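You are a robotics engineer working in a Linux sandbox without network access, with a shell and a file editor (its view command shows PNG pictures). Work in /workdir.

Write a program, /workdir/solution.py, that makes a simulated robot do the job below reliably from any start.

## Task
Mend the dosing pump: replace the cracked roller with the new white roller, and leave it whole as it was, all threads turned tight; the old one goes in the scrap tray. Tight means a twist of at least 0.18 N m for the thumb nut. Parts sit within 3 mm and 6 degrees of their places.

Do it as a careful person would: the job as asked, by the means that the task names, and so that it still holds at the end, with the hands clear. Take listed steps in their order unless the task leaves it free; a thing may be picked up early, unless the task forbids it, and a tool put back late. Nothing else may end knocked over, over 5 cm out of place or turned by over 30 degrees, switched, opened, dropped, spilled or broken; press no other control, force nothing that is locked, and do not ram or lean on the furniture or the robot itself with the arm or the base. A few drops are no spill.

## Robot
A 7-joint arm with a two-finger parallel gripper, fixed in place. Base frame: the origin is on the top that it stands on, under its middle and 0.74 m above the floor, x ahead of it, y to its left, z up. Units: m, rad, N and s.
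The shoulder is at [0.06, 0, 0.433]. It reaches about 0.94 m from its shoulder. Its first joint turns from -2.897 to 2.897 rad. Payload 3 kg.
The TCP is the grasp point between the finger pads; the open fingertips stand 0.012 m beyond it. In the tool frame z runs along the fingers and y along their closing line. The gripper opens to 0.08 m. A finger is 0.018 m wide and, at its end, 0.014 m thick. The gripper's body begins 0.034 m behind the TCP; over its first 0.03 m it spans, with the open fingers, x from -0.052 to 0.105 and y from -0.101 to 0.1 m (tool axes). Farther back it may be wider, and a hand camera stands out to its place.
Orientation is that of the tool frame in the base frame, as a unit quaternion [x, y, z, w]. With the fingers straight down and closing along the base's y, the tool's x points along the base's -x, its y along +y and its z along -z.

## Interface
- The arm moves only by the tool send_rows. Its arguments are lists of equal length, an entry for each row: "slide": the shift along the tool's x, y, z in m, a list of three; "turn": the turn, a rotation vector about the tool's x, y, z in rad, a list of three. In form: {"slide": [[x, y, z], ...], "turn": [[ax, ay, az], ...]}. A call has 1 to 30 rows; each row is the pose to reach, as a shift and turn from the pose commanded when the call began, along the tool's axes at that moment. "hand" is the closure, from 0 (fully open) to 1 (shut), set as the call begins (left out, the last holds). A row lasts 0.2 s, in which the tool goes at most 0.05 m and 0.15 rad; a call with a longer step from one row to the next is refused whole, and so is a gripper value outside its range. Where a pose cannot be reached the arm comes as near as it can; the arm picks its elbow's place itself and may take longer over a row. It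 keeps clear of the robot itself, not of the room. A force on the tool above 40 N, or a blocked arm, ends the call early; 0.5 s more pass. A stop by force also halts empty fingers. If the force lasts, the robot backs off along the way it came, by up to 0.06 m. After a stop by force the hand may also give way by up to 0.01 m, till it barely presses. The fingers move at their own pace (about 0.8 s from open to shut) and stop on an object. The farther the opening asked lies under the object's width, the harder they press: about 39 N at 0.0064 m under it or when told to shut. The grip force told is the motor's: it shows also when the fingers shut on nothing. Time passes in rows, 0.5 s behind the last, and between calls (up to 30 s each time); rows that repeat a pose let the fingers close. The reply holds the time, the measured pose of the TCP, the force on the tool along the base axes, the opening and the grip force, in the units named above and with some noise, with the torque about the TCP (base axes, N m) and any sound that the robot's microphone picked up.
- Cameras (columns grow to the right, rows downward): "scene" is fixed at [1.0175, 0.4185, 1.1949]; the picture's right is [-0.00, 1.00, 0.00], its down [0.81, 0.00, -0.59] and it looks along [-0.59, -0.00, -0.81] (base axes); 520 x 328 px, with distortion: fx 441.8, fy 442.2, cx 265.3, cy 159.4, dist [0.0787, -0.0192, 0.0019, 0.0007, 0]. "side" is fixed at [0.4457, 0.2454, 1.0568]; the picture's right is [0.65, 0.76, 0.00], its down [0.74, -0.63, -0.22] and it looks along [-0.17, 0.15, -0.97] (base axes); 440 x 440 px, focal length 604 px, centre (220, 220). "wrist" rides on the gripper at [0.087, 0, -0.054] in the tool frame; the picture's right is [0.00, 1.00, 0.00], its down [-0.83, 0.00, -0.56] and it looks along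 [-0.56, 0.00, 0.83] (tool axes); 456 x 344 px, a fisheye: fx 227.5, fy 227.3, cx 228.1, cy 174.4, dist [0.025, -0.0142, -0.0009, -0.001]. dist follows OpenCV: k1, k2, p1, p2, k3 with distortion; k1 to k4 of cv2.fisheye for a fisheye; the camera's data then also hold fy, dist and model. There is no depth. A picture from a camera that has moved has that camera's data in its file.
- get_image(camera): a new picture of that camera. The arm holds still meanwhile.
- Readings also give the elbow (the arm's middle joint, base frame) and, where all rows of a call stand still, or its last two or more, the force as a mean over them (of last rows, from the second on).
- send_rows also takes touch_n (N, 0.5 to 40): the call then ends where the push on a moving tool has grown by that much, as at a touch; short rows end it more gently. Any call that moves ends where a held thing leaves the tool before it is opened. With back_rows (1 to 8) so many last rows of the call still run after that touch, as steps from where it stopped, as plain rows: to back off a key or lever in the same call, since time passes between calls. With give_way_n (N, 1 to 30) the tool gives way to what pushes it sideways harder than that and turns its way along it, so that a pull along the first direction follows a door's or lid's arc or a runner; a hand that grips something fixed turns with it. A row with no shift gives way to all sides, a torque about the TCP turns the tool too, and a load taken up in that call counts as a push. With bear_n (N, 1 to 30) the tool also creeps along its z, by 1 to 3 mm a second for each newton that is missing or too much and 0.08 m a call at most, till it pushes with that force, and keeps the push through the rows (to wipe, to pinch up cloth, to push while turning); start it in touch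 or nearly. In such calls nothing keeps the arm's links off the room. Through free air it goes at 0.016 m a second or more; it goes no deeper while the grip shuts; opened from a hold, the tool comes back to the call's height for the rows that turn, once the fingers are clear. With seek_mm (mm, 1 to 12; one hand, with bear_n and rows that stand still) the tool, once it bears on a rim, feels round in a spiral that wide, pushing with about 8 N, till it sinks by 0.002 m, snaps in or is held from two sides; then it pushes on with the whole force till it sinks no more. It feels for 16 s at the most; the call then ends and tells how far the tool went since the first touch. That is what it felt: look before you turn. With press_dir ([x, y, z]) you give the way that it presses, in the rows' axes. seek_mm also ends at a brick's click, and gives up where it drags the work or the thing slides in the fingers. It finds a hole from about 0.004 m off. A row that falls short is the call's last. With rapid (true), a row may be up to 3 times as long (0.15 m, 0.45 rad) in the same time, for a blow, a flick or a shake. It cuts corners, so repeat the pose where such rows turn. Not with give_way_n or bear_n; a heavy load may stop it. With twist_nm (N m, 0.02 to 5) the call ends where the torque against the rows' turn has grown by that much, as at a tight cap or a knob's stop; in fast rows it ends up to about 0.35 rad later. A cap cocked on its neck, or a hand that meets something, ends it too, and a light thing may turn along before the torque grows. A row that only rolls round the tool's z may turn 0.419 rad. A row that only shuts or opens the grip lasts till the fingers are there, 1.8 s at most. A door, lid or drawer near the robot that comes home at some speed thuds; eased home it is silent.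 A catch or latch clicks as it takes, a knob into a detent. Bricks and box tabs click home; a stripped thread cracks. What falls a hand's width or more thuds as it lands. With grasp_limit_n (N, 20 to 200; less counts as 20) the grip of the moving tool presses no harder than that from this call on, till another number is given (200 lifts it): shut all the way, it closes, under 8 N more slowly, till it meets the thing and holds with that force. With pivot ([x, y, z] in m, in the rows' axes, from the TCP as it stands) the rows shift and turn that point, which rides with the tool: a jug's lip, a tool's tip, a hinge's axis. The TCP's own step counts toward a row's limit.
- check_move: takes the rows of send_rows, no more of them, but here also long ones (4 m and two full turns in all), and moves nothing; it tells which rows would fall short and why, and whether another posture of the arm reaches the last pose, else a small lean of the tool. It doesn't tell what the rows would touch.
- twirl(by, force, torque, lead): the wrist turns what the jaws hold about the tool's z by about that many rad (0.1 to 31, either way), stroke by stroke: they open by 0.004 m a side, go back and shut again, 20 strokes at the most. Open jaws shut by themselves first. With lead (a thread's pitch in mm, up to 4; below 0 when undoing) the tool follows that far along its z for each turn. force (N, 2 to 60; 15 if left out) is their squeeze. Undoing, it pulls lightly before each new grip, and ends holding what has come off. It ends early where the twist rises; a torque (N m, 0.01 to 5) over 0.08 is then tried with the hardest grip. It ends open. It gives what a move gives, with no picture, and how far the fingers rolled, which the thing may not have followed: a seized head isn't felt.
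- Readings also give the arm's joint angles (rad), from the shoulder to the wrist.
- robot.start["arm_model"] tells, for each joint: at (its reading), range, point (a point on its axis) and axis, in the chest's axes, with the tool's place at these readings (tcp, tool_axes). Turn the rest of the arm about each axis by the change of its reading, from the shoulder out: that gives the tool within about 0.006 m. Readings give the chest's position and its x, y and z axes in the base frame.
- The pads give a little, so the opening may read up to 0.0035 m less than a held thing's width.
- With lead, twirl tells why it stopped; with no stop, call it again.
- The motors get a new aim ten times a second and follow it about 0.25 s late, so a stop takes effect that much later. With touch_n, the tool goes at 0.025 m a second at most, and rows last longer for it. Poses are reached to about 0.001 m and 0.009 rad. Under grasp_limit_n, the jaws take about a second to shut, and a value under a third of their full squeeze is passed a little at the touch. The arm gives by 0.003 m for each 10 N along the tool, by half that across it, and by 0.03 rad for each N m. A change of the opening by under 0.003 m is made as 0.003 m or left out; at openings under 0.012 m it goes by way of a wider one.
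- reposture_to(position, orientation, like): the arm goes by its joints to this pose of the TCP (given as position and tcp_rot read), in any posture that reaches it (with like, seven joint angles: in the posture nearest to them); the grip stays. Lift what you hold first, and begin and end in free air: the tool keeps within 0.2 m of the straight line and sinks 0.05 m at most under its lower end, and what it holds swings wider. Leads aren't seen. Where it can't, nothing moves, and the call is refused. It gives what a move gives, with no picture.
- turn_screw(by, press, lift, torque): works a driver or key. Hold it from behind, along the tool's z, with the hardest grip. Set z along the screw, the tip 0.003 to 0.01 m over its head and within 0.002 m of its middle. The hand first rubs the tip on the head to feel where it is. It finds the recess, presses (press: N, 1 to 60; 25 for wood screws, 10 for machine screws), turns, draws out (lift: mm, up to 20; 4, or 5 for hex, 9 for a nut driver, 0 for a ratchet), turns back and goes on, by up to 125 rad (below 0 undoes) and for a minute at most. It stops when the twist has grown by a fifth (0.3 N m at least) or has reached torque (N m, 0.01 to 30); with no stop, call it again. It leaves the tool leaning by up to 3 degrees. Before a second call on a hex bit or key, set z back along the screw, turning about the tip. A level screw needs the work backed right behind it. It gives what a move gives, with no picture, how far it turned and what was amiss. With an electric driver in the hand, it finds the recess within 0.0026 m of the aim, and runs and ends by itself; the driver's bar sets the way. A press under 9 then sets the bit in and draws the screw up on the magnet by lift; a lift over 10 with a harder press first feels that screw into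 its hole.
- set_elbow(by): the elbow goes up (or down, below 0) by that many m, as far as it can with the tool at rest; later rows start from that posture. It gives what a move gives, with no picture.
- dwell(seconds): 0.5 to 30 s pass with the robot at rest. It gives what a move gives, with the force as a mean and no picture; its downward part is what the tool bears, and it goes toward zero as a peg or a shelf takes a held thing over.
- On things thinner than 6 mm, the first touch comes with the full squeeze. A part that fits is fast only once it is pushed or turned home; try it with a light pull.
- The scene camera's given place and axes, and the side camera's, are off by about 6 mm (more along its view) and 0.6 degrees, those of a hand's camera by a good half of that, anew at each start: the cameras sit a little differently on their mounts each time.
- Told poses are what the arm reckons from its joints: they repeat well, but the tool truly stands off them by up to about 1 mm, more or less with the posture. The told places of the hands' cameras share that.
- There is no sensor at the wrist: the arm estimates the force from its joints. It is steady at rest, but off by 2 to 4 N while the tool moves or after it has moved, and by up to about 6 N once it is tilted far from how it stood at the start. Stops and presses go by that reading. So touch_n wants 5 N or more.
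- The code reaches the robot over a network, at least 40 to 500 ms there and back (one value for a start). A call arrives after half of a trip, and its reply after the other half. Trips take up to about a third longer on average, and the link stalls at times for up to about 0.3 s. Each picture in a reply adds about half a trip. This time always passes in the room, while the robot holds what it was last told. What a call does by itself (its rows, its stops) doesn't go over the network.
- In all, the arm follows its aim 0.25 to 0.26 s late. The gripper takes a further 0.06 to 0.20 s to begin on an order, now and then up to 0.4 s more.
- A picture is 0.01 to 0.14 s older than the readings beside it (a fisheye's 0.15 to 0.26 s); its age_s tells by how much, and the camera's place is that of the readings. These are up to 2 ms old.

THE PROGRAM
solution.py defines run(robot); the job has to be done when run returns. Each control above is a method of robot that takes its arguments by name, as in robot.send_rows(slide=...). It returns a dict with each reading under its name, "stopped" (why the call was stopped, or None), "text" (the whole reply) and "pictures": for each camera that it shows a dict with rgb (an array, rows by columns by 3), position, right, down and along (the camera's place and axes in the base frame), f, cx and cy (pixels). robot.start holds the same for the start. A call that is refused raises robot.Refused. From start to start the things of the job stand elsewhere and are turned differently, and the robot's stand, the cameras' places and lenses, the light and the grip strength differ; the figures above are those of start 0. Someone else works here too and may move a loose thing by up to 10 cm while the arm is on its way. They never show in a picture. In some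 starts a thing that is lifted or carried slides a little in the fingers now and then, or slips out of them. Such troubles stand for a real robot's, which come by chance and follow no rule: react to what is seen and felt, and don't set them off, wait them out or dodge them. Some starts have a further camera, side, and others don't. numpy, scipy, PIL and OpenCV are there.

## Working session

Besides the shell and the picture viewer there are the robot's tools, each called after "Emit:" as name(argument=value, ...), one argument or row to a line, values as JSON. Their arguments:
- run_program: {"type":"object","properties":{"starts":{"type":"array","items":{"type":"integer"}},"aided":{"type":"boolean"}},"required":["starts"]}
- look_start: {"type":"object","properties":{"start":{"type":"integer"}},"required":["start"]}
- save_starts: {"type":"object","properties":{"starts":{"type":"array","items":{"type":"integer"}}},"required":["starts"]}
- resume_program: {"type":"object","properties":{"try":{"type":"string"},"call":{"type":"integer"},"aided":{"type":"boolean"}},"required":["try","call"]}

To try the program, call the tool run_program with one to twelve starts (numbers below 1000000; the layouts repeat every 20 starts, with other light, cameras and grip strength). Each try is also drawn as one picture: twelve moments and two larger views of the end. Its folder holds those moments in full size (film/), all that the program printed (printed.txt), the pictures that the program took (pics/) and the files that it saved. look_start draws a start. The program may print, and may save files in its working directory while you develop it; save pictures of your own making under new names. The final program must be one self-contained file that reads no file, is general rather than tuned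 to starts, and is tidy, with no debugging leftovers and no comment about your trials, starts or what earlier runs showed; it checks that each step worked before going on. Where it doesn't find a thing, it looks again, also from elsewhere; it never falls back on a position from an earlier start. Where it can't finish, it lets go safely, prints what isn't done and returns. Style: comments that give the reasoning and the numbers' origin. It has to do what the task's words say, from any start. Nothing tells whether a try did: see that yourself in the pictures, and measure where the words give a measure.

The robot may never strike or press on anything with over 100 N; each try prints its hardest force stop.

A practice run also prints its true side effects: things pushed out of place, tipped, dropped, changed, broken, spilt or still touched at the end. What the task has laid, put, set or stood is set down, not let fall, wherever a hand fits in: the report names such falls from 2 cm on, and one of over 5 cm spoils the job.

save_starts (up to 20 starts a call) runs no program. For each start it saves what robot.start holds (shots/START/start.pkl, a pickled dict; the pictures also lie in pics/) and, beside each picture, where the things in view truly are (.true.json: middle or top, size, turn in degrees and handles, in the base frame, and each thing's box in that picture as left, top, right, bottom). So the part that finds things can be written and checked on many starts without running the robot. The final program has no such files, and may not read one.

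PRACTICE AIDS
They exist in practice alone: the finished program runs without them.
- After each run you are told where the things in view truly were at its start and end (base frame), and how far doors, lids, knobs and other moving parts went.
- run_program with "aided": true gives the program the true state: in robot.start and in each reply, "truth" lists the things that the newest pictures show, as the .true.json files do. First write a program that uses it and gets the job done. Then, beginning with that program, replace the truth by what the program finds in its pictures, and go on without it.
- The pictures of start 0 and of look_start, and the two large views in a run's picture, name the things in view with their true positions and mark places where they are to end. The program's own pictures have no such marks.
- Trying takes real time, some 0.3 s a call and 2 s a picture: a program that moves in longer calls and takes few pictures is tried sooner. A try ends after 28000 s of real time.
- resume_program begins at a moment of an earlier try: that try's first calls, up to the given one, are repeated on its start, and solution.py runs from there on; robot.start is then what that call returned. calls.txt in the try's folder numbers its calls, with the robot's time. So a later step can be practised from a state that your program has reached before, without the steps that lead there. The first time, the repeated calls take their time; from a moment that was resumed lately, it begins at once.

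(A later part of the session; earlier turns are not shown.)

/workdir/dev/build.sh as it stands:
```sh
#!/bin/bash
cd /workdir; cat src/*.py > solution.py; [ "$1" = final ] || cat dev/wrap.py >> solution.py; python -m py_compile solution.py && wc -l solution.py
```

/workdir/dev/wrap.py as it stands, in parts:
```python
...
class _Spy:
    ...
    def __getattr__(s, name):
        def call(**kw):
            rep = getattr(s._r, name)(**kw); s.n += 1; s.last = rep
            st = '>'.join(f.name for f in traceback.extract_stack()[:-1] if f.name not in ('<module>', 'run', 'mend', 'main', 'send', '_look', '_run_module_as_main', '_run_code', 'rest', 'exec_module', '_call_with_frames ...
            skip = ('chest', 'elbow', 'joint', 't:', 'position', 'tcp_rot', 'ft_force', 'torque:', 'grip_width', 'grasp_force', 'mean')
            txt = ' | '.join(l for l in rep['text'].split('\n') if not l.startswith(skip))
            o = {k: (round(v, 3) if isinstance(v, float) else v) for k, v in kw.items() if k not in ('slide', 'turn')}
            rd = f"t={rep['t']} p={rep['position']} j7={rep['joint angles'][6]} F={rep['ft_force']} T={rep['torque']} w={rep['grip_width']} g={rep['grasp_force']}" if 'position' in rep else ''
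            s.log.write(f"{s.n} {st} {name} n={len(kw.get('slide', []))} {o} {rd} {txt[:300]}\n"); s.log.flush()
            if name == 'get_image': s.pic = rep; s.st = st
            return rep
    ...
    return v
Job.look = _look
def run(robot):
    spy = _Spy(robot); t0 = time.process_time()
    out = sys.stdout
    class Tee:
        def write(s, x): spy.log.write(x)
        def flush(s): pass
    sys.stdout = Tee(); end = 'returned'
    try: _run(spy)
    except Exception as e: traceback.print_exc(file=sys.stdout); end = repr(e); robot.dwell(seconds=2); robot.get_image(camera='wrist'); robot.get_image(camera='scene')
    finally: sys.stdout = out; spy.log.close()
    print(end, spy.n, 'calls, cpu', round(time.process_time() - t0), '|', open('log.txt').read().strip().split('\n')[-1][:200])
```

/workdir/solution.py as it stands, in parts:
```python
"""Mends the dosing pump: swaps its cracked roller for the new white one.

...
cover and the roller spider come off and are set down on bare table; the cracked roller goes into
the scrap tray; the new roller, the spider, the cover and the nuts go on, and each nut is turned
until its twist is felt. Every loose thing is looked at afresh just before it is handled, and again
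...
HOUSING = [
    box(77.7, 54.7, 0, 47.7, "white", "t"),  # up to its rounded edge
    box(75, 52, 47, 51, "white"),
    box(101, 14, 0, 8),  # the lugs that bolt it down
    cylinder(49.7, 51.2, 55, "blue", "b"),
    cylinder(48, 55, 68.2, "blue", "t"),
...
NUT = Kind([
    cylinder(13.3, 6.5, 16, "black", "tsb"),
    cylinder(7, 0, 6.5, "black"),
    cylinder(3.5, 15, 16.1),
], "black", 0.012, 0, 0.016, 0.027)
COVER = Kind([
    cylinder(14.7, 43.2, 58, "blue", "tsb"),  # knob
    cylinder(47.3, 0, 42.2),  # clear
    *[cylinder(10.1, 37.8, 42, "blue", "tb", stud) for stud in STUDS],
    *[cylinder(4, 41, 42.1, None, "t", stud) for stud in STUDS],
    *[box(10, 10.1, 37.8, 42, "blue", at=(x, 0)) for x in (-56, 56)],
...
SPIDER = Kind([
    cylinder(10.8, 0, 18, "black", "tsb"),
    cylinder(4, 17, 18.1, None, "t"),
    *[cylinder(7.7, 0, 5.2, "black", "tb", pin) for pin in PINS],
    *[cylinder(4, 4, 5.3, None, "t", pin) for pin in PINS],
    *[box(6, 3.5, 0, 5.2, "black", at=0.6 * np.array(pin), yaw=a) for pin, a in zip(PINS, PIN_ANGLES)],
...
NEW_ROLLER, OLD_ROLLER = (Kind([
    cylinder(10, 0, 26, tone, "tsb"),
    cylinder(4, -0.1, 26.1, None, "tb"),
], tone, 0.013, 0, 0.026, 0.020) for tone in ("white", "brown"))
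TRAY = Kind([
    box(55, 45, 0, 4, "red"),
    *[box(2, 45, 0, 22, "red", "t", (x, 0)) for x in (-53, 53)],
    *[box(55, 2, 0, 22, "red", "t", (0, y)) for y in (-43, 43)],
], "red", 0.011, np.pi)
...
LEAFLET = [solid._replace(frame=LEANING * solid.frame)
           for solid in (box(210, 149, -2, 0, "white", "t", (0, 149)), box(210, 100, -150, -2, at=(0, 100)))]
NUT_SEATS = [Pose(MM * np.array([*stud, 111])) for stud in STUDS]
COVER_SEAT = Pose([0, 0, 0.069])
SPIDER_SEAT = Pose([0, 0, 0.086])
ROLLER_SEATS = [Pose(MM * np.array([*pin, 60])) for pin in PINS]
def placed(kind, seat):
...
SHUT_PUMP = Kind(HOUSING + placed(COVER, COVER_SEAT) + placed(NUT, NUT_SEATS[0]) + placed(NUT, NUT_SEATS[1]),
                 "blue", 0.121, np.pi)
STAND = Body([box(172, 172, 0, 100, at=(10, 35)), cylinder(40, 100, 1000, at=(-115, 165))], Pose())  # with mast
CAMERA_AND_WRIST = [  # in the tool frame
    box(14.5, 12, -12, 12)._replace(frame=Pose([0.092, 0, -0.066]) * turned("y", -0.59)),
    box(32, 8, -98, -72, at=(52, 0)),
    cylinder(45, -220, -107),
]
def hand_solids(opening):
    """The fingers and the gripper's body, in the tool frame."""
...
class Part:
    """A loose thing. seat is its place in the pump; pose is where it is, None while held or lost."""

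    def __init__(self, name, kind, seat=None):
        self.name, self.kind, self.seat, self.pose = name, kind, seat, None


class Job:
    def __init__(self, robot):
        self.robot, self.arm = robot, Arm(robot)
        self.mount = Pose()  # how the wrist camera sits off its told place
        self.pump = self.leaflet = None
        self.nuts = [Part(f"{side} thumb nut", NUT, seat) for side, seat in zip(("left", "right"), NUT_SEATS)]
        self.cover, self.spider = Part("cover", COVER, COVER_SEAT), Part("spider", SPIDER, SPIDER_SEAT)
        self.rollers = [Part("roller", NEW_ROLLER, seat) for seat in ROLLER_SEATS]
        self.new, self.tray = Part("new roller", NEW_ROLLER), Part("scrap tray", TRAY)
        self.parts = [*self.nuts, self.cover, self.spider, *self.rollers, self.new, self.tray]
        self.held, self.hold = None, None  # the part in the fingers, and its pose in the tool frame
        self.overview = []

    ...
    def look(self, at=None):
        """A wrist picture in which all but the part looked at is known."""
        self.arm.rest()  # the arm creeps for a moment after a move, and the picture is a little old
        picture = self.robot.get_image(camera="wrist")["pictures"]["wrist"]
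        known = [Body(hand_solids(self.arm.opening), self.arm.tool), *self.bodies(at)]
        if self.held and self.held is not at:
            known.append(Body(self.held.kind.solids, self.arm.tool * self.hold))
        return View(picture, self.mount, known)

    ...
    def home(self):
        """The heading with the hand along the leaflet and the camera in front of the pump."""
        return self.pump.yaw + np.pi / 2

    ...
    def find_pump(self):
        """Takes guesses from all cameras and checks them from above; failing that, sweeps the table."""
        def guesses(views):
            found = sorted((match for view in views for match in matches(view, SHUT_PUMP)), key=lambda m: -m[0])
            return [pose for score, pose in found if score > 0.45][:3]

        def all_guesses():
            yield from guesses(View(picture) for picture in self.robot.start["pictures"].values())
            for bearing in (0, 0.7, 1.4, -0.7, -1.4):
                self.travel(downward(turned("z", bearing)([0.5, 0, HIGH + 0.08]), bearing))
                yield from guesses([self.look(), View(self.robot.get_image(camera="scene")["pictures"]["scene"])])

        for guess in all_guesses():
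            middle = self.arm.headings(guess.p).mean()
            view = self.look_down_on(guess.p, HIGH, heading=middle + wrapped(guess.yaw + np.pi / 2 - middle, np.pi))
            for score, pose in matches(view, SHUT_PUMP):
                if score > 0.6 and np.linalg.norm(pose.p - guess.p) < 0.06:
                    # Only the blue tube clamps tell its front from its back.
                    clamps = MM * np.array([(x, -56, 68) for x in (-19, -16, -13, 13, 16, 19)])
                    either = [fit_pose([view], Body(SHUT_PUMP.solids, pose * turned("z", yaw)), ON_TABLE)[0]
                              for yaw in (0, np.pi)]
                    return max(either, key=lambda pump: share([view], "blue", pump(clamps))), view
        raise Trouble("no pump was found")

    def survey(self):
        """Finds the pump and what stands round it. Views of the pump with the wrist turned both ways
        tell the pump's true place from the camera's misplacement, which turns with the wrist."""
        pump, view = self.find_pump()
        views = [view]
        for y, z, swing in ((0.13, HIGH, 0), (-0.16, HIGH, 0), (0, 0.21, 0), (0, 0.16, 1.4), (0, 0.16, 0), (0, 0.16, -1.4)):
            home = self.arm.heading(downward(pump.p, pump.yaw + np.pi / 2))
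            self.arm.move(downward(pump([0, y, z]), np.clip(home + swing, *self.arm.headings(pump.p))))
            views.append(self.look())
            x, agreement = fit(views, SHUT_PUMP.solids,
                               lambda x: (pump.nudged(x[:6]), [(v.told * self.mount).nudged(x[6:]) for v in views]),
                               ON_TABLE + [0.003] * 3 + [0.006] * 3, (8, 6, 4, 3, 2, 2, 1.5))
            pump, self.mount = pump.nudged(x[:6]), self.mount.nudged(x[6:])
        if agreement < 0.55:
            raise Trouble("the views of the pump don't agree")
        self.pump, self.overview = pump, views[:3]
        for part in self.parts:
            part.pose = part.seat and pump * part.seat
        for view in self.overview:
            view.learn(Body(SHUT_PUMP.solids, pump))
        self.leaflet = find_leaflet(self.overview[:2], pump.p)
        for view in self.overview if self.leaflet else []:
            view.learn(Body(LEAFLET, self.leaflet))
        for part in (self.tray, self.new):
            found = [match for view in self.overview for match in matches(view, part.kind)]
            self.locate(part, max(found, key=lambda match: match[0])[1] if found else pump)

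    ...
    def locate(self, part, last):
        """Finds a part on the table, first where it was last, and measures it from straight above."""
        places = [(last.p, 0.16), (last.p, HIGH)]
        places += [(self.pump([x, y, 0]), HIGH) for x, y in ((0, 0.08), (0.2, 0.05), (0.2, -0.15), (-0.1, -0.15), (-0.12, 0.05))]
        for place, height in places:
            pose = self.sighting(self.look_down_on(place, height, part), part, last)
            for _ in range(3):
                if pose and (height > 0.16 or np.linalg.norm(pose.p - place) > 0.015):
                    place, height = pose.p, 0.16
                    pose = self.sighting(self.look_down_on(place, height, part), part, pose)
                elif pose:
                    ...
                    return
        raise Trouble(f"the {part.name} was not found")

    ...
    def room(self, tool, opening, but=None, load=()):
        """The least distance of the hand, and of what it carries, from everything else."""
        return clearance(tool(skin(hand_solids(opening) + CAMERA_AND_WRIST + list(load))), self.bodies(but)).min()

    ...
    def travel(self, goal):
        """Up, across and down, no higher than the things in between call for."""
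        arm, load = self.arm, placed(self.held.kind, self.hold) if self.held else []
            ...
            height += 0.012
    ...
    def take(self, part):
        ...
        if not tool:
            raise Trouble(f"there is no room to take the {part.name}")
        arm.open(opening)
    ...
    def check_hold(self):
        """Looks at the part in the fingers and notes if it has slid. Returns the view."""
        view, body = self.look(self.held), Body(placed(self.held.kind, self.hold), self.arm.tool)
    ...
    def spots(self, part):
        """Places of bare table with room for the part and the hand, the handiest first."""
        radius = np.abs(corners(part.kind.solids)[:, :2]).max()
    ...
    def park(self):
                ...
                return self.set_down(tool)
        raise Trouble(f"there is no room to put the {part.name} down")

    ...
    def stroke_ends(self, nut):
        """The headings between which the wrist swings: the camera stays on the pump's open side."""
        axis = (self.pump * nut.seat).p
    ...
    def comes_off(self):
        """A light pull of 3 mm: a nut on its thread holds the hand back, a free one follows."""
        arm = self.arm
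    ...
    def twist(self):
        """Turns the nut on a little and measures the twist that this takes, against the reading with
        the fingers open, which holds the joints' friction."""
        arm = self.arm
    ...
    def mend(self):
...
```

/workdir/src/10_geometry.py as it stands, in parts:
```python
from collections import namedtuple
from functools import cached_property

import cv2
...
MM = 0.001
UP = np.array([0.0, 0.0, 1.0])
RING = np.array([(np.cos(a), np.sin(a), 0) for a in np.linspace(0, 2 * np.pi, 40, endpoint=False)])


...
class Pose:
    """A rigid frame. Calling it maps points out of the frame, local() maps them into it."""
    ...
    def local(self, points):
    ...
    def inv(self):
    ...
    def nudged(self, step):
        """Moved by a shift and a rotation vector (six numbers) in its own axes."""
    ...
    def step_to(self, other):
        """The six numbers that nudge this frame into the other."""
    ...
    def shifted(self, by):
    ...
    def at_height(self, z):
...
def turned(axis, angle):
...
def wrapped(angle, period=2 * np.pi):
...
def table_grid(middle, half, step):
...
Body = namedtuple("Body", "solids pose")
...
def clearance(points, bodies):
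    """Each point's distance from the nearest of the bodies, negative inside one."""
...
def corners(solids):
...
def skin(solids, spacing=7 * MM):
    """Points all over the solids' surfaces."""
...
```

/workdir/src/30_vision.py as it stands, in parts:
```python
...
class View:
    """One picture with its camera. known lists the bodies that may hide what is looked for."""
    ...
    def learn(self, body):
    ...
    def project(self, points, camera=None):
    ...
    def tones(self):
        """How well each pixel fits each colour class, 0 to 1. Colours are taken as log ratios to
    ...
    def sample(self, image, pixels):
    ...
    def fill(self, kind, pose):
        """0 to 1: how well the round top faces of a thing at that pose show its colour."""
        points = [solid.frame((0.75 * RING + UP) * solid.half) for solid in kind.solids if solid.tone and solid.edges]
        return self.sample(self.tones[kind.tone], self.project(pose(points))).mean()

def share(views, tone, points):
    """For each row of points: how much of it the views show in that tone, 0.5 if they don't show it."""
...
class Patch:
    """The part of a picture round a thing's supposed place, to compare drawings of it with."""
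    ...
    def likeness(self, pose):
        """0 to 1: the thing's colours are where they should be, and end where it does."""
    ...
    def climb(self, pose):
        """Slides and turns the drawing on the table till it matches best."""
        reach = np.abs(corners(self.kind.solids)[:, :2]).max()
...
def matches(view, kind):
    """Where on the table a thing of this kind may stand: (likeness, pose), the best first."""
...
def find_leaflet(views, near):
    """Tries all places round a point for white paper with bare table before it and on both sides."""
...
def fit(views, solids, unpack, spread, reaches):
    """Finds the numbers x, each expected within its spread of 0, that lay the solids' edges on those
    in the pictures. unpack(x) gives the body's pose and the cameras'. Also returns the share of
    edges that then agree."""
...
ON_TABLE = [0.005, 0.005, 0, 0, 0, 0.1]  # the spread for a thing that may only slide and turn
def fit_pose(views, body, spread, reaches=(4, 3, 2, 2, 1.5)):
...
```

```bash
cd /workdir && cat > src/40_arm.py <<'E'


# ------------------------------------------------------------------ moving

class Trouble(Exception):
    """The job can't go on."""


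class Setback(Trouble):
    """Something went wrong that a new look and another try may mend."""


def downward(point, heading, lean=0.0):
    """The tool pointing down; its camera trails the heading, and a lean above 0 raises the camera."""
    return Pose(point) * turned("z", heading) * turned("y", np.pi + lean)


class Arm:
    """Moves by poses in the base frame. Rows count from the pose last commanded: aim tracks that."""
    WIDEST = 0.08

    def __init__(self, robot):
        self.robot = robot
        self.read(robot.start)
        self.aim, self.shut = self.tool, False
        model = robot.start["arm_model"]
        shoulder, elbow, wrist = np.array(model["point"])[1::2]
        self.shoulder = robot.start["chest position"] + shoulder
        self.length = np.linalg.norm(elbow - shoulder) + np.linalg.norm(wrist - elbow)
        self.wrist = model["tool_axes"] @ (wrist - model["tcp"])  # in the tool frame
        self.roll_range = np.array(model["range"][-1])

    def read(self, reply):
        self.tool = Pose(reply["position"], Rotation.from_quat(reply["tcp_rot"]).as_matrix())
        self.twist, self.opening, self.roll = reply["torque"][2], reply["grip_width"], reply["joint angles"][-1]

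    # ---- reach

    def polar(self, point):
        """The point seen from above as a complex number, with the shoulder at 0."""
        return complex(*(point - self.shoulder)[:2])

    def point(self, polar, z):
        return np.array([self.shoulder[0] + polar.real, self.shoulder[1] + polar.imag, z])

    def headings(self, point):
        """The range of headings that the wrist allows there: its roll is bearing less heading."""
        return np.angle(self.polar(point)) - self.roll_range[::-1] + [0.25, -0.25]

    def heading(self, pose):
        middle = self.headings(pose.p).mean()
        return middle + wrapped(pose.yaw - middle)

    def eased(self, tool):
        """The nearest downward pose in which the arm is neither cramped nor stretched out."""
        out = self.polar(tool.p)
        point = self.point(out / abs(out) * np.clip(abs(out), 0.33, self.length + 0.04), tool.p[2])
        return downward(point, np.clip(self.heading(tool), *self.headings(point)))

    def may_reach(self, tool):
        """A quick sieve, by the wrist's roll and the arm's length, ahead of asking the robot."""
        x, y, z = tool.local(self.shoulder)
        span = np.hypot(np.hypot(x, y) - np.hypot(*self.wrist[:2]), z - self.wrist[2])
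        low, high = self.headings(tool.p)
        return low < self.heading(tool) < high and span < self.length - 8 * MM

    def reaches(self, *goals):
        return not self.robot.check_move(**self.rows(self.way(self.aim, goals, 0.3, 1.0))).get("would fall short")

    # ---- moves

    def way(self, start, goals, step=0.04, roll=0.14):
        """Rows through the goals. They go round the shoulder, and turn the way that the wrist can."""
        rows = []
        for goal in goals:
            a, b = self.polar(start.p), self.polar(goal.p)
            rise, swing = goal.p[2] - start.p[2], self.heading(goal) - self.heading(start)
            tilt = Rotation.from_matrix((turned("z", swing).R @ start.R).T @ goal.R).as_rotvec()
            length = np.hypot(abs(np.log(b / a)) * max(abs(a), abs(b)), rise)
            count = int(max(length / step, (abs(swing) + np.linalg.norm(tilt)) / roll)) + 1
            rows += [Pose(self.point(a * (b / a) ** k, start.p[2] + k * rise),
                          turned("z", k * swing).R @ start.R @ Rotation.from_rotvec(k * tilt).as_matrix())
                     for k in np.arange(1, count + 1) / count]
            start = goal
        return rows

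    def rows(self, poses):
        steps = np.array([self.aim.step_to(pose) for pose in poses])
        return dict(slide=steps[:, :3].tolist(), turn=steps[:, 3:].tolist())

    def send(self, poses, **options):
        """Runs the rows; tells whether they all ran."""
        for first in range(0, len(poses), 20):  # a call's turn has to stay under half a circle
            batch = poses[first:first + 20]
            reply = self.robot.send_rows(**self.rows(batch), **options)
            self.read(reply)
            if "row's line" in reply["text"]:  # after a touch the command lies there, as far as the tool got
                self.aim = min(self.way(self.aim, [self.aim, *batch], 0.2 * MM),
                               key=lambda pose: np.linalg.norm(pose.p - self.tool.p))
                return False
            if reply["stopped"] or "out of reach" in reply["text"] or "bear_n" in options:
                self.aim = self.tool
                return False
            self.aim = batch[-1]
        return True

    @property
    def empty(self):
        return self.opening < 0.012  # the thinnest part is 20 mm across

    def carry(self, poses, **options):
        done = self.send(poses, **options)
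        if self.shut and self.empty:
            raise Setback("it slipped out of the fingers")
        return done

    def move(self, *goals, step=0.04):
        """Through free air."""
        if not self.carry(self.way(self.aim, goals, step)):
            raise Setback("the arm was stopped on its way")
        # Nothing pushes on the tool, so it stands at the command: this wears off errors in tracking it.
        self.aim = self.aim.nudged(0.25 * self.aim.step_to(self.tool))

    def feel(self, height, step=1.5 * MM, force=6):
        """Straight up or down to that height, ending at a touch; tells whether it went all the way."""
        return self.carry(self.way(self.aim, [self.aim.shifted((height - self.tool.p[2]) * UP)], step), touch_n=force)

    def home_in(self, goal):
        """The joints stick by about half a millimetre, but alike on each way down from above."""
        for _ in range(3):
            miss = goal.p - self.tool.p
            if np.hypot(*miss[:2]) < 0.3 * MM and np.linalg.norm(self.tool.step_to(goal)[3:]) < 0.008:
                break
            aim = Pose(self.aim.p + miss, goal.R)
            self.carry(self.way(self.aim, [aim.shifted(6 * MM * UP)] * 2 + [aim], 4 * MM))

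    def unwind(self):
        """Rolls the wrist well off its stops, near which a pose doesn't tell which way it is wound."""
        back = np.clip(self.roll, *(self.roll_range + [1.5, -1.5])) - self.roll
        self.send([self.aim * turned("z", back * k / 12) for k in range(1, 13)])

    def open(self, width):
        self.shut = False
        self.send([self.aim], hand=max(1 - width / self.WIDEST, 0))

    def grip(self, force=200):
        self.shut = True
        self.send([self.aim], hand=1.0, grasp_limit_n=force)

    def rest(self, seconds=0.6):
        self.read(self.robot.dwell(seconds=seconds))
E
cat > src/50_job.py <<'E'


# ------------------------------------------------------------------ the job

HIGH = 0.32  # with the tool this high, the hand clears the leaflet, the tallest thing on the table
CLOSE = 0.16  # from this height, just above the pump, a pixel is about a millimetre on the table
SLACK = 0.011  # the fingers open this much wider than what they take
PITCH = 1 * MM / (2 * np.pi)  # of the M6 studs, per radian
THREAD = 6 * MM  # a nut's way from the thread's start to its seat
TIGHT = 0.18  # N m, from the task
IN_PUMP, ON_TOP, IN_TRAY = "in the pump", "on the table", "in the tray"


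class Part:
    """A loose thing. seat is its place in the pump, clear how far above that it leaves its pins."""

    def __init__(self, name, kind, seat=None, clear=0.0):
        self.name, self.kind, self.seat, self.clear = name, kind, seat, clear
        self.pose = None  # where it was last; None while it is held
        self.rise = 0.0  # how far a nut has been turned up from its seat


class Job:
    def __init__(self, robot):
        self.robot, self.arm = robot, Arm(robot)
        self.mount = Pose()  # how the wrist camera sits off its told place
        self.pump = self.leaflet = None
        self.overview = []  # views that show where the table is bare
        self.nuts = [Part(f"{side} thumb nut", NUT, seat, 0.014) for side, seat in zip(("left", "right"), NUT_SEATS)]
        self.cover = Part("cover", COVER, COVER_SEAT, 0.018)
        self.spider = Part("spider", SPIDER, SPIDER_SEAT, 0.014)
        self.rollers = [Part("roller", NEW_ROLLER, seat) for seat in ROLLER_SEATS]
        self.old, self.new = Part("cracked roller", OLD_ROLLER), Part("new roller", NEW_ROLLER, clear=0.034)
        self.tray = Part("scrap tray", TRAY)
        self.parts = [*self.nuts, self.cover, self.spider, *self.rollers, self.old, self.new, self.tray]
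        self.held = self.hold = None  # the part in the fingers, and its pose in the tool frame

    # ---- looking

    def bodies(self, but=None):
        things = [(HOUSING, self.pump), (LEAFLET, self.leaflet)]
        things += [(part.kind.solids, part.pose) for part in self.parts if part is not but]
        return [STAND] + [Body(solids, pose) for solids, pose in things if pose]

    @property
    def load(self):
        """The held part's solids in the tool frame."""
        return placed(self.held.kind, self.hold) if self.held else []

    @property
    def home(self):
        """The heading with the hand along the leaflet and the camera in front of the pump."""
        return self.pump.yaw + np.pi / 2

    def seat(self, part):
        return (self.pump * part.seat).shifted(part.rise * UP)

    def look(self, at=None):
        """A wrist picture in which all but the part looked at is known."""
        self.arm.rest()  # the arm creeps for a moment after a move, and the picture is a little old
        picture = self.robot.get_image(camera="wrist")["pictures"]["wrist"]
        hand = hand_solids(self.arm.opening) + ([] if at is self.held else self.load)
        return View(picture, self.mount, [Body(hand, self.arm.tool), *self.bodies(at)])

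    def look_down_on(self, point, height, at=None, heading=None):
        """With the point between the fingers and the camera. Where reach is short, the hand turns."""
        heading = self.home if heading is None else heading
        tools = [(downward(point, heading + turn) * Pose([-0.05, 0, 0])).at_height(height)
                 for turn in (0, 1, -1, 2, -2, 3)]
        tool = self.arm.eased(min(tools, key=lambda t: max(np.linalg.norm(t.step_to(self.arm.eased(t))), 0.03)))
        while tool.p[2] < HIGH and self.room(tool, self.arm.opening, load=self.load) < 0.015:
            tool = tool.shifted(0.02 * UP)
        self.travel(tool)
        return self.look(at)

    def find_pump(self):
        """Takes guesses from all cameras and checks them from above; failing that, sweeps the table."""
        def guesses(views):
            found = sorted((match for view in views for match in matches(view, SHUT_PUMP)), key=lambda m: -m[0])
            return [pose for score, pose in found if score > 0.45][:3]

        def all_guesses():
            yield from guesses(View(picture) for picture in self.robot.start["pictures"].values())
            for bearing in (1.4, 0.7, 0, -0.7, -1.4):
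                self.travel(downward(self.arm.point(0.5 * np.exp(1j * bearing), HIGH + 0.08), bearing))
                yield from guesses([self.look(), View(self.robot.get_image(camera="scene")["pictures"]["scene"])])

        for guess in all_guesses():
            middle = self.arm.headings(guess.p).mean()
            view = self.look_down_on(guess.p, HIGH, heading=middle + wrapped(guess.yaw + np.pi / 2 - middle, np.pi))
            for score, pose in matches(view, SHUT_PUMP):
                if score > 0.6 and np.linalg.norm(pose.p - guess.p) < 0.06:
                    # Only the blue tube clamps tell its front from its back.
                    clamps = MM * np.array([(x, -56, 68) for x in (-19, -16, -13, 13, 16, 19)])
                    either = [fit_pose([view], Body(SHUT_PUMP.solids, pose * turned("z", yaw)), ON_TABLE)[0]
                              for yaw in (0, np.pi)]
                    return max(either, key=lambda pump: share([view], "blue", pump(clamps))), view
        raise Trouble("no pump was found")

    def survey(self):
        """Measures the pump and the leaflet. Views of the pump with the wrist turned both ways tell
        the pump's true place from the camera's misplacement, which turns with the wrist."""
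        self.arm.unwind()
        pump, view = self.find_pump()
        views, home = [view], self.arm.heading(downward(pump.p, pump.yaw + np.pi / 2))
        for y, z, swing in ((0.13, HIGH, 0), (-0.16, HIGH, 0), (0, 0.21, 0),
                            (0, CLOSE, 1.4), (0, CLOSE, 0), (0, CLOSE, -1.4)):
            self.arm.move(self.arm.eased(downward(pump([0, y, z]), np.clip(home + swing, *self.arm.headings(pump.p)))))
            views.append(self.look())
            x, agreement = fit(views, SHUT_PUMP.solids,
                               lambda x: (pump.nudged(x[:6]), [(v.told * self.mount).nudged(x[6:]) for v in views]),
                               ON_TABLE + [0.003] * 3 + [0.006] * 3, (8, 6, 4, 3, 2, 2, 1.5))
            pump, self.mount = pump.nudged(x[:6]), self.mount.nudged(x[6:])
        if agreement < 0.55:
            raise Setback("the views of the pump don't agree")
        self.pump, self.overview = pump, views[:3]
        for part in self.parts:
            part.pose = part.seat and self.seat(part)
        for view in self.overview:
            view.learn(Body(SHUT_PUMP.solids, pump))
        self.leaflet = find_leaflet(self.overview[:2], pump.p)
        for view in self.overview if self.leaflet else []:
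            view.learn(Body(LEAFLET, self.leaflet))
        return True

    def sighting(self, view, kind, near):
        """Where the view shows such a thing on the table, if it does; turned as nearly as may be
        like the old pose, since each part is to go back the way round it was."""
        found = [(score - np.linalg.norm(pose.p - near.p), pose) for score, pose in matches(view, kind) if score > 0.62]
        if not found:
            return None
        pose = max(found, key=lambda match: match[0])[1]
        pose = fit_pose([view], Body(kind.solids, pose), ON_TABLE, (3, 2, 1.5, 1.5))[0]
        turn = wrapped(pose.yaw - near.yaw, kind.period) if kind.period else 0
        return Pose(pose.p) * turned("z", near.yaw + turn)

    def locate(self, part):
        """Finds a part on the table, first where it was last, and measures it from straight above.
        Returns the view that shows it."""
        if not part.pose:
            found = [match for view in self.overview for match in matches(view, part.kind)]
            part.pose = max(found, key=lambda match: match[0])[1] if found else self.pump
        last = part.pose.at_height(0)
        places = [last.p + self.pump.R @ (x, y, 0) for x, y in ((0, 0), (0, -0.12), (0.12, 0), (-0.12, 0))]
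        places += [self.pump([x, y, 0]) for x, y in ((-0.12, 0.05), (0, 0.08), (0.2, 0.05), (0.2, -0.15), (-0.1, -0.15))]
        for place, height in [(last.p, CLOSE)] + [(place, HIGH) for place in places]:
            near = last
            for _ in range(3):
                view = self.look_down_on(place, height, part)
                near = self.sighting(view, part.kind, near)
                if not near:
                    break
                if height == CLOSE and np.linalg.norm(near.p - place) < 0.015:
                    part.pose = near
                    return view
                place, height = near.p, CLOSE
        raise Trouble(f"the {part.name} was not found")

    def notice_moves(self, view):
        """A loose thing that shows where the table should be bare has been moved: finds it anew."""
        for part in self.parts:
            if part.pose and part.pose.p[2] < MM and self.sighting(view, part.kind, part.pose):
                self.locate(part)

    def in_seat(self, part):
        """Glare may bleach a glossy face, so it is looked at from another side before it counts as gone."""
        seat = self.seat(part)
        return any(self.look_down_on(seat.p, CLOSE, part, self.home + turn).fill(part.kind, seat) > 0.3
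                   for turn in (0, 1))

    def in_tray(self, part):
        """A roller covers at least 4 % of the tray's floor, however it lies."""
        view = self.locate(self.tray)
        floor = self.tray.pose(table_grid((0, 0), 1, 0.04) * [0.049, 0.039, 0] + 0.02 * UP)
        return view.sample(view.tones[part.kind.tone], view.project(floor)).mean() > 0.02

    def find(self, part):
        """Looks for the part and tells what sort of place it is in."""
        if np.linalg.norm((part.pose.p - self.seat(part).p)[:2]) < 0.03 and self.in_seat(part):
            part.pose = self.seat(part)
            return IN_PUMP
        if part is self.old and self.in_tray(part):
            part.pose = part.pose.at_height(4 * MM)
            return IN_TRAY
        self.locate(part)
        return ON_TOP

    def find_cracked(self):
        """The cracked roller has turned brown; the sound ones are white."""
        for turn in (0, 1, -1):
            view = self.look_down_on(self.pump.p, CLOSE, heading=self.home + turn)
            brown = [roller for roller in self.rollers if view.fill(OLD_ROLLER, roller.pose) > 0.5]
            if len(brown) == 1:
                self.parts.remove(brown[0])
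                self.old.pose, self.old.seat, self.new.seat = brown[0].pose, brown[0].seat, brown[0].seat
                return True
        raise Trouble("the cracked roller can't be told from the others")

    # ---- keeping clear

    def room(self, tool, opening, but=None, load=()):
        """The least distance of the hand, and of what it carries, from everything else."""
        return clearance(tool(skin(hand_solids(opening) + CAMERA_AND_WRIST + list(load))), self.bodies(but)).min()

    def choose(self, tools, part):
        """Of these tool poses at the part, one in reach with room for the open hand: the most room, up
        to 15 mm, at a price of 1 mm for each radian off the home heading and 12 mm for each of lean."""
        rated = []
        for tool in filter(self.arm.may_reach, tools):
            room = self.room(tool, part.kind.width + SLACK, part)
            price = abs(wrapped(tool.yaw - self.home)) + 12 * np.hypot(*tool.R[:2, 2])
            if room > 0:
                rated.append((min(room, 0.015) - MM * price, tool))
        for _, tool in sorted(rated, key=lambda entry: -entry[0])[:24]:
            if self.arm.reaches(tool.at_height(0.18), tool.shifted(-6 * MM * UP)):
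                return tool
        return None

    def travel(self, goal):
        """Up, across and down, no higher than the things in between call for."""
        arm = self.arm
        height = max(arm.aim.p[2], goal.p[2])
        while height < HIGH and any(self.room(tool, arm.opening, load=self.load) < 0.01 for tool in arm.way(
                arm.aim.at_height(height), [arm.aim.at_height(height), goal.at_height(height)], 0.015, 0.15)):
            height += 0.012
        # The arm cuts corners, so the rows pause at each.
        arm.move(*[arm.aim.at_height(height)] * 2, *[goal.at_height(height)] * 3, goal)

    # ---- taking

    def grips(self, part):
        """The tool poses that take the part by its top, which is round on all of them."""
        point = part.pose(part.kind.top * UP)
        if part.kind is NUT and point[2] > 0.1:
            return [downward(point, self.stroke_ends(part).mean())]
        # A round part can be set down and taken anew, so a leaning hand will do where room is short.
        tools = [downward(point, part.pose.yaw + np.pi / 2 + turn, lean) for turn in TURNS
                 for lean in ((0, 0.25, 0.45) if point[2] < 0.05 and not part.kind.period else (0,))]
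        if part.kind.period:  # the grip has to suit its seat too
            at_seat = self.seat(part) * part.pose.inv()
            tools = [tool for tool in tools if abs(wrapped((at_seat * tool).yaw - self.home)) < 1.5
                     and self.arm.may_reach(at_seat * tool)]
        return tools

    def take(self, part):
        arm = self.arm
        tool = self.choose(self.grips(part), part)
        if not tool:
            raise Trouble(f"there is no room to take the {part.name}")
        over = tool.shifted(0.022 * UP)  # the fingertips are then 10 mm above it
        arm.open(part.kind.width + SLACK)
        self.travel(over)
        if part.pose.p[2] < MM:  # on the table it may have been moved since the last look
            view = self.look(part)
            seen, _ = fit_pose([view], Body(part.kind.solids, part.pose), ON_TABLE, (6, 4, 3, 2, 1.5))
            if Patch(view, part.kind, seen).likeness(seen) < 0.25 or np.linalg.norm(seen.p - part.pose.p) > 3 * MM:
                raise Setback("it isn't where it was")
        arm.home_in(over)
        if not arm.feel(tool.p[2], 4 * MM, 8):
            raise Setback("the fingers met something")
        arm.grip()
        if abs(arm.opening + MM - part.kind.width) > 2.5 * MM:  # the pads give by a millimetre
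            raise Setback("the fingers didn't close on it")
        hold = arm.tool.inv() * part.pose
        self.held, self.hold, part.pose = part, Pose(hold.p * [1, 0, 1], hold.R), None  # the jaws centre it

    def lift(self):
        """Draws the held part straight up, a little farther than the longest pins reach."""
        height = self.arm.tool.p[2]
        if not self.arm.feel(height + 0.036, 5 * MM, 28):
            self.arm.feel(height, force=28)
            self.let_go()
            raise Setback("it doesn't come free")

    def check_hold(self):
        """Looks at the part in the fingers and notes if it has slid."""
        view, tool = self.look(self.held), self.arm.tool
        seen, agreement = fit_pose([view], Body(self.load, tool), [0.002, 0.0003, 0.002, 0.005, 0.05, 0.05])
        slide = np.abs(tool.step_to(seen))
        if agreement > 0.5 and (slide > [1.5 * MM] * 3 + [0.06] * 3).any():
            self.hold = tool.inv() * seen * self.hold
            return False
        return True

    # ---- putting

    def tools_for(self, place):
        """The tool poses that put the held part there, a round one turned any way."""
        return [place * turned("z", turn) * self.hold.inv() for turn in ([0] if self.held.kind.period else TURNS)]

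    def let_go(self):
        part, self.held = self.held, None
        part.pose = self.arm.tool * self.hold
        self.arm.open(part.kind.width + SLACK)
        self.arm.move(self.arm.aim.shifted(0.022 * UP), step=0.01)

    def set_down(self, tool):
        """Lowers the held part till it is felt to stand, which it should with the tool at that pose."""
        arm = self.arm
        self.travel(tool.shifted(0.025 * UP))
        self.check_hold()
        if arm.feel(tool.p[2] - 6 * MM):
            raise Setback("nothing bears it")
        if arm.tool.p[2] > tool.p[2] + 0.012:
            raise Setback("something is in its way")
        self.let_go()

    def spots(self, part):
        """Places of bare table with room for the part and the hand, the handiest first."""
        radius = np.abs(corners(part.kind.solids)[:, :2]).max()
        places = self.pump(table_grid((0, 0), 0.32, 0.02))
        places = places[clearance(places + 0.01 * UP, self.bodies()) > radius + 0.05]
        disc = table_grid((0, 0), radius + 0.04, 0.01)
        disc = disc[np.linalg.norm(disc, axis=1) < radius + 0.04]
        places = places[share(self.overview, "table", places[:, None] + disc) > 0.96]
        # Between these distances the hand reaches down to the table with ease.
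        places = [place for place in places if 0.36 < abs(self.arm.polar(place)) < self.arm.length]
        return sorted(places, key=lambda place: np.linalg.norm(place - self.pump([0, -0.08, 0])))

    def park(self):
        def roomy():
            return tool and self.room(tool, part.kind.width + SLACK, load=self.load) > 0.015

        part = self.held
        for place in self.spots(part)[:60]:
            tool = self.choose(self.tools_for(Pose(place, self.pump.R)), part)
            if roomy():
                self.notice_moves(self.look_down_on(place, CLOSE))
                if roomy():
                    return self.set_down(tool)
        raise Trouble(f"there is no room to put the {part.name} down")

    def scrap(self):
        """Into the tray's middle; into a far tray only a hand that leans outward reaches, and just
        over its near wall."""
        self.locate(self.tray)
        floor = self.tray.pose.shifted(4 * MM * UP)
        tool = self.choose(self.tools_for(floor), self.held)
        if not tool:
            out, points = self.arm.polar(floor.p), skin(self.load)
            tools = [downward(self.arm.point(out * (1 - back / abs(out)), 0), np.angle(out) + np.pi, lean)
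                     for back in np.arange(0, 0.07, 0.004) for lean in np.arange(0, 0.8, 0.1)]
            tools = [tool.at_height(floor.p[2] - tool(points)[:, 2].min()) for tool in tools]
            tool = self.choose([tool for tool in tools if self.room(
                tool.shifted(8 * MM * UP), self.held.kind.width + SLACK, load=self.load) > 3 * MM], self.held)
        if not tool:
            raise Trouble("the tray is out of reach")
        self.set_down(tool)

    def slip_on(self):
        """Lowers the held part over its pins; tells whether it was felt to reach its seat."""
        arm, part = self.arm, self.held
        for _ in range(3):
            tool = self.choose(self.tools_for(self.seat(part)), part)
            if not tool or tool.R[2, 2] > -0.98:  # a hand that leans is too far off for a play of 1 mm
                return False
            over = tool.shifted((part.clear - part.rise + 5 * MM) * UP)
            self.travel(over)
            if self.check_hold():
                break
        arm.home_in(over)
        arm.feel(tool.p[2] - 3 * MM)
        if arm.tool.p[2] > tool.p[2] + 4 * MM:  # the pins' tips are 8 mm up or more
            arm.carry([arm.aim] * 10, bear_n=8, seek_mm=4)
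        if arm.tool.p[2] > tool.p[2] + 4 * MM:
            arm.feel(over.p[2], 4 * MM, 28)
            return False
        return True

    def install(self):
        if self.slip_on():
            self.let_go()
        else:  # on the table it stands straight again, and can be measured and taken anew
            self.park()

    def bring(self, part, place):
        """One try at getting the part to that sort of place; tells whether it is seen there already."""
        if not self.held:
            where = self.find(part)
            if where == place:
                return True
            self.take(part)
            if part.kind is NUT and where == IN_PUMP:
                self.unscrew(part)
            self.lift()
        {ON_TOP: self.park, IN_TRAY: self.scrap, IN_PUMP: self.install}[place]()
        return False

    # ---- the thumb nuts

    def stroke_ends(self, nut):
        """The headings between which the wrist swings: the camera stays on the pump's open side."""
        axis = self.seat(nut).p
        return np.clip(self.arm.heading(downward(axis, self.home)) + np.array([-1.45, 1.45]), *self.arm.headings(axis))

    def screw(self, nut, angle):
        """Turns the held nut, anticlockwise above 0, rising or sinking with its thread."""
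        arm, before = self.arm, nut.rise
        nut.rise = np.clip(before + PITCH * angle, 0, THREAD)
        goal = Pose(arm.aim.p + (nut.rise - before) * UP, turned("z", angle).R @ arm.aim.R)
        arm.send(arm.way(arm.aim, [goal], roll=0.3))

    def regrip(self, heading, force=200):
        arm = self.arm
        arm.open(NUT.width + SLACK)
        arm.send(arm.way(arm.aim, [downward(arm.aim.p, heading)], roll=0.4))
        arm.grip(force)

    def comes_off(self):
        """A light pull of 3 mm: a nut on its thread holds the hand back, a free one follows."""
        arm = self.arm
        before, aim = arm.tool.p[2], arm.aim
        arm.send(arm.way(aim, [aim.shifted(3 * MM * UP)] * 2, MM))
        risen = arm.tool.p[2] - before
        arm.send([aim])
        return risen > 1.5 * MM

    def unscrew(self, nut):
        low, high = self.stroke_ends(nut)
        for _ in range(int(1.5 * THREAD / PITCH / (high - low))):
            self.screw(nut, high - self.arm.heading(self.arm.aim))
            if nut.rise == THREAD and self.comes_off():
                return
            self.regrip(low)
        self.let_go()
        raise Setback("it is still on its thread")

    def run_down(self, nut, angle):
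        """Turns the nut on with the lightest grip, which slips before it could harm the thread."""
        low, high = self.stroke_ends(nut)
        while angle > 0:
            self.regrip(high, 20)
            self.screw(nut, -min(high - low, angle))
            angle -= high - low

    def twist(self, nut):
        """Turns the nut on a little and measures the twist that this takes, against the reading with
        the fingers open, which holds the joints' friction."""
        self.arm.grip()
        self.screw(nut, -0.11)
        loaded = self.arm.twist
        self.arm.open(NUT.width + SLACK)
        return loaded - self.arm.twist

    def tighten(self, nut):
        """Starts the thread, runs the nut down and pulls it up. Tells whether it was felt to be tight."""
        self.take(nut)
        if nut.rise == THREAD:
            self.arm.feel(self.arm.tool.p[2] - 3 * MM)
            self.screw(nut, self.stroke_ends(nut)[0] - self.arm.heading(self.arm.aim))
            self.run_down(nut, 2.8)
            if self.comes_off():
                nut.rise = THREAD
                self.let_go()
                raise Setback("its thread didn't take")
        self.run_down(nut, nut.rise / PITCH + 0.5)
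        self.regrip(self.stroke_ends(nut)[1])
        firm = 0
        for _ in range(12):
            firm += self.twist(nut) > TIGHT + 0.06  # the reading is good to about that, so two are asked for
            if firm == 2:
                break
        self.let_go()
        return firm == 2

    # ---- the whole

    def steps(self):
        """The leaflet's steps, each with an action that tells when it is done."""
        def step(words, action, part, *more):
            return words.format(part.name), partial(action, part, *more)

        steps = [("find the pump", self.survey)]
        steps += [step("find the {}", self.locate, part) for part in (self.tray, self.new)]
        steps += [step("take the {} off", self.bring, part, ON_TOP) for part in (*self.nuts, self.cover, self.spider)]
        steps += [("find the cracked roller", self.find_cracked),
                  step("put the {} in the tray", self.bring, self.old, IN_TRAY)]
        steps += [step("put the {} on", self.bring, part, IN_PUMP) for part in (self.new, self.spider, self.cover)]
        for nut in self.nuts[::-1]:
            steps += [step("put the {} on", self.bring, nut, IN_PUMP), step("tighten the {}", self.tighten, nut)]
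        return steps + [step("see that the {} is still in the tray", self.bring, self.old, IN_TRAY)]

    def back_off(self):
        """Takes note of a lost part, lets go of a bad grip and rises clear."""
        arm = self.arm
        if self.held and arm.empty:
            self.held.pose, self.held = arm.tool * self.hold, None
        if arm.shut and not self.held:
            arm.open(arm.opening + SLACK)
        arm.send(arm.way(arm.aim, [arm.aim.shifted(0.03 * UP)], 5 * MM), touch_n=20)

    def persist(self, words, action):
        for _ in range(8):
            try:
                if action():
                    return
            except Setback as setback:
                print(f"While trying to {words}: {setback}.")
                self.back_off()
        raise Trouble("eight tries were in vain")

    def withdraw(self):
        """Leaves nothing in the fingers, and the hand clear of everything."""
        with suppress(Trouble, self.robot.Refused):
            if self.held:
                self.park()
        with suppress(Trouble, self.robot.Refused):
            if self.held:  # then on whatever is below
                self.arm.feel(0.0, 4 * MM)
                self.let_go()
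            self.arm.move(self.arm.aim.at_height(max(self.arm.aim.p[2], HIGH)))


def run(robot):
    job = Job(robot)
    steps = job.steps()
    try:
        while steps:
            job.persist(*steps[0])
            del steps[0]
        print("The pump is mended, both nuts are tight and the cracked roller is in the tray.")
    except (Trouble, robot.Refused) as trouble:
        print(f"Stopped: {trouble}. Not done: {'; '.join(words for words, _ in steps)}.")
    job.withdraw()
E
python - <<'E'
def sub(f,a,b):
    s=open(f).read(); assert s.count(a)==1,(f,a,s.count(a)); open(f,'w').write(s.replace(a,b))
sub('src/10_geometry.py','from functools import cached_property\n','from contextlib import suppress\nfrom functools import cached_property, partial\n')
sub('src/10_geometry.py','RING = np.array([(np.cos(a), np.sin(a), 0) for a in np.linspace(0, 2 * np.pi, 40, endpoint=False)])\n','TURNS = np.linspace(0, 2 * np.pi, 40, endpoint=False)\nRING = np.c_[np.cos(TURNS), np.sin(TURNS), 0 * TURNS]\n')
sub('src/30_vision.py','''how well the round top faces of a thing at that pose show its colour."""''','''how well each round top face of a thing at that pose shows its colour, at the least."""''')
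sub('src/30_vision.py','self.project(pose(points))).mean()','self.project(pose(points))).mean(1).min()')
sub('dev/wrap.py',"'run', 'mend',","'run', 'persist', 'bring', 'carry', 'inner', '<genexpr>',")
sub('dev/wrap.py','Job.look = _look\n','''Job.look = _look
def _trace(owner, name, fmt):
    f = owner[name] if isinstance(owner, dict) else getattr(owner, name)
    def inner(*a, **k):
        r = f(*a, **k); s = fmt(sys._getframe(1).f_code.co_name, a, r)
        if s: print('  ', s)
        return r
    owner.__setitem__(name, inner) if isinstance(owner, dict) else setattr(owner, name, inner)
_trace(globals(), 'fit_pose', lambda c, a, r: c in ('check_hold', 'take') and f"{c[:5]} {np.round(a[1].pose.step_to(r[0]) * 1000, 1)[[0, 1, 2, 4, 5] if c != 'take' else [0, 1]].tolist()} {r[1]:.2f}")
_trace(Patch, 'likeness', lambda c, a, r: c == 'take' and f"like {r:.2f}")
_trace(View, 'fill', lambda c, a, r: f"fill {r:.2f}")
_trace(Job, 'twist', lambda c, a, r: f"twist {r:.2f}")
_trace(Job, 'comes_off', lambda c, a, r: f"off {r}")
_trace(Job, 'slip_on', lambda c, a, r: f"slip_on {r}")
_trace(Job, 'find', lambda c, a, r: f"FOUND {a[1].name} {r}")
_trace(View, 'sample', lambda c, a, r: c == 'in_tray' and f"intray {r.mean():.3f}")
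''')
sub('dev/wrap.py',"open('log.txt').read().strip().split('\\n')[-1][:200])","' '.join(l.strip()[:110] for l in open('log.txt') if l.startswith(('While', 'Stopped', 'The pump'))).replace('While trying to ', '').replace(', both nuts are tight and the cracked roller is in the tray', '')[:600])")
E
dev/build.sh && python -m pyflakes solution.py 2>&1 | head; awk 'length>120' src/*.py | wc -l
```

```text
1244 solution.py
python3.13: No module named pyflakes
1
```

```bash
cd /workdir && sed -i 's/part.pose.p\[2\] < MM/part.pose.p[2] < 3 * MM/' src/50_job.py && dev/build.sh
```

```text
1244 solution.py
```

Emit:
run_program(
  starts=[25,31,28],
  aided=true,
)

```text
start 25: the program ran to its end; ended at 1026 s after 538 calls; force stops 1, the hardest at 40 N; side effects: none; picture: runs/015_start25/film.png
truly, at the start (base frame, m): white roller middle [0.121, 0.402, 0.073], turned 45.0 degrees; white roller middle [0.132, 0.362, 0.073], turned 45.0 degrees; white roller middle [0.185, 0.532, 0.013], turned 35.0 degrees; roller spider middle [0.134, 0.39, 0.095], turned 45.0 degrees; pump cover middle [0.138, 0.385, 0.098], turned 45.0 degrees; thumb nut middle [0.091, 0.339, 0.119], turned 45.0 degrees; thumb nut middle [0.185, 0.432, 0.119], turned 45.0 degrees; cracked roller middle [0.161, 0.392, 0.073], turned 45.0 degrees; scrap tray top [0.33, 0.443, 0.004], turned 130.0 degrees; pump leaflet middle [-0.011, 0.594, 0.133], turned 53.0 degrees
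truly, at the end (base frame, m): white roller middle [0.121, 0.402, 0.073], turned 45.0 degrees; white roller middle [0.132, 0.362, 0.073], turned 45.0 degrees; white roller middle [0.161, 0.391, 0.073], turned 116.0 degrees; roller spider middle [0.133, 0.39, 0.095], turned 45.0 degrees; pump cover middle [0.138, 0.385, 0.098], turned 45.0 degrees; thumb nut middle [0.091, 0.339, 0.119], turned -60.0 degrees; thumb nut middle [0.185, 0.432, 0.119], turned -45.0 degrees; cracked roller middle [0.33, 0.443, 0.017], turned 41.0 degrees; scrap tray top [0.33, 0.443, 0.004], turned 130.0 degrees; scrap tray middle [0.33, 0.443, 0.011], turned 130.0 degrees; pump leaflet middle [-0.011, 0.594, 0.133], turned 53.0 degrees
returned 538 calls, cpu 20 | The pump is mended.

start 31: the program ran to its end; ended at 523 s after 325 calls; force stops 0; side effects: none; picture: runs/015_start31/film.png
truly, at the start (base frame, m): white roller middle [0.579, -0.227, 0.073], turned -45.0 degrees; white roller middle [0.539, -0.238, 0.073], turned -45.0 degrees; white roller middle [0.662, -0.322, 0.013], turned 91.0 degrees; roller spider middle [0.567, -0.239, 0.095], turned -45.0 degrees; pump cover middle [0.562, -0.244, 0.098], turned -45.0 degrees; thumb nut middle [0.516, -0.197, 0.119], turned -45.0 degrees; thumb nut middle [0.609, -0.29, 0.119], turned -45.0 degrees; cracked roller middle [0.568, -0.267, 0.073], turned -45.0 degrees; scrap tray top [0.767, -0.485, 0.004], turned -18.0 degrees
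truly, at the end (base frame, m): white roller middle [0.579, -0.227, 0.073], turned -45.0 degrees; white roller middle [0.539, -0.238, 0.073], turned -45.0 degrees; white roller middle [0.662, -0.322, 0.013], turned 91.0 degrees; roller spider middle [0.369, -0.353, 0.009], turned -45.0 degrees; pump cover middle [0.535, -0.47, 0.029], turned -45.0 degrees; thumb nut middle [0.464, -0.343, 0.008], turned -41.0 degrees; thumb nut middle [0.421, -0.273, 0.008], turned -42.0 degrees; cracked roller middle [0.421, -0.188, 0.013], turned -119.0 degrees; scrap tray top [0.767, -0.485, 0.004], turned -18.0 degrees; pump leaflet middle [0.765, -0.127, 0.133], turned -44.0 degrees
returned 325 calls, cpu 25 | put the cracked roller in the tray: the arm was stopped on its way. put the cracked roller in the tray: something is in its way. put the cracked roller in the tray: something is in its way. put the cracked roller in the tray: something is in its way. put the cracked roller in the tray: something is in its way. put the cracked roller in the tray: the arm was stopped on its way. put the cracked roller in the tray: something is in its way. put the cracked roller in the tray: something is in its way. Stopped: eight tries were in vain. Not done: put the cracked roller in the tray; put the new rolle

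start 28: the program ran to its end; ended at 925 s after 572 calls; force stops 0; side effects: none; picture: runs/015_start28/film.png
truly, at the start (base frame, m): white roller middle [0.262, 0.473, 0.073], turned 45.0 degrees; white roller middle [0.273, 0.433, 0.073], turned 45.0 degrees; white roller middle [0.247, 0.556, 0.013], turned -83.0 degrees; roller spider middle [0.275, 0.46, 0.095], turned 45.0 degrees; pump cover middle [0.279, 0.456, 0.098], turned 45.0 degrees; thumb nut middle [0.233, 0.409, 0.119], turned 45.0 degrees; thumb nut middle [0.326, 0.503, 0.119], turned 45.0 degrees; cracked roller middle [0.303, 0.462, 0.073], turned 45.0 degrees; scrap tray top [0.5, 0.638, 0.004], turned 8.0 degrees
truly, at the end (base frame, m): white roller middle [0.262, 0.473, 0.073], turned 45.0 degrees; white roller middle [0.273, 0.433, 0.073], turned 45.0 degrees; white roller middle [0.303, 0.462, 0.073], turned 3.0 degrees; roller spider middle [0.276, 0.46, 0.095], turned 45.0 degrees; pump cover middle [0.279, 0.456, 0.098], turned 45.0 degrees; thumb nut middle [0.233, 0.409, 0.119], turned -52.0 degrees; thumb nut middle [0.326, 0.503, 0.119], turned -41.0 degrees; cracked roller middle [0.5, 0.644, 0.017], turned 100.0 degrees; scrap tray top [0.5, 0.639, 0.004], turned 8.0 degrees; scrap tray middle [0.5, 0.639, 0.011], turned 8.0 degrees
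returned 572 calls, cpu 21 | The pump is mended.
```

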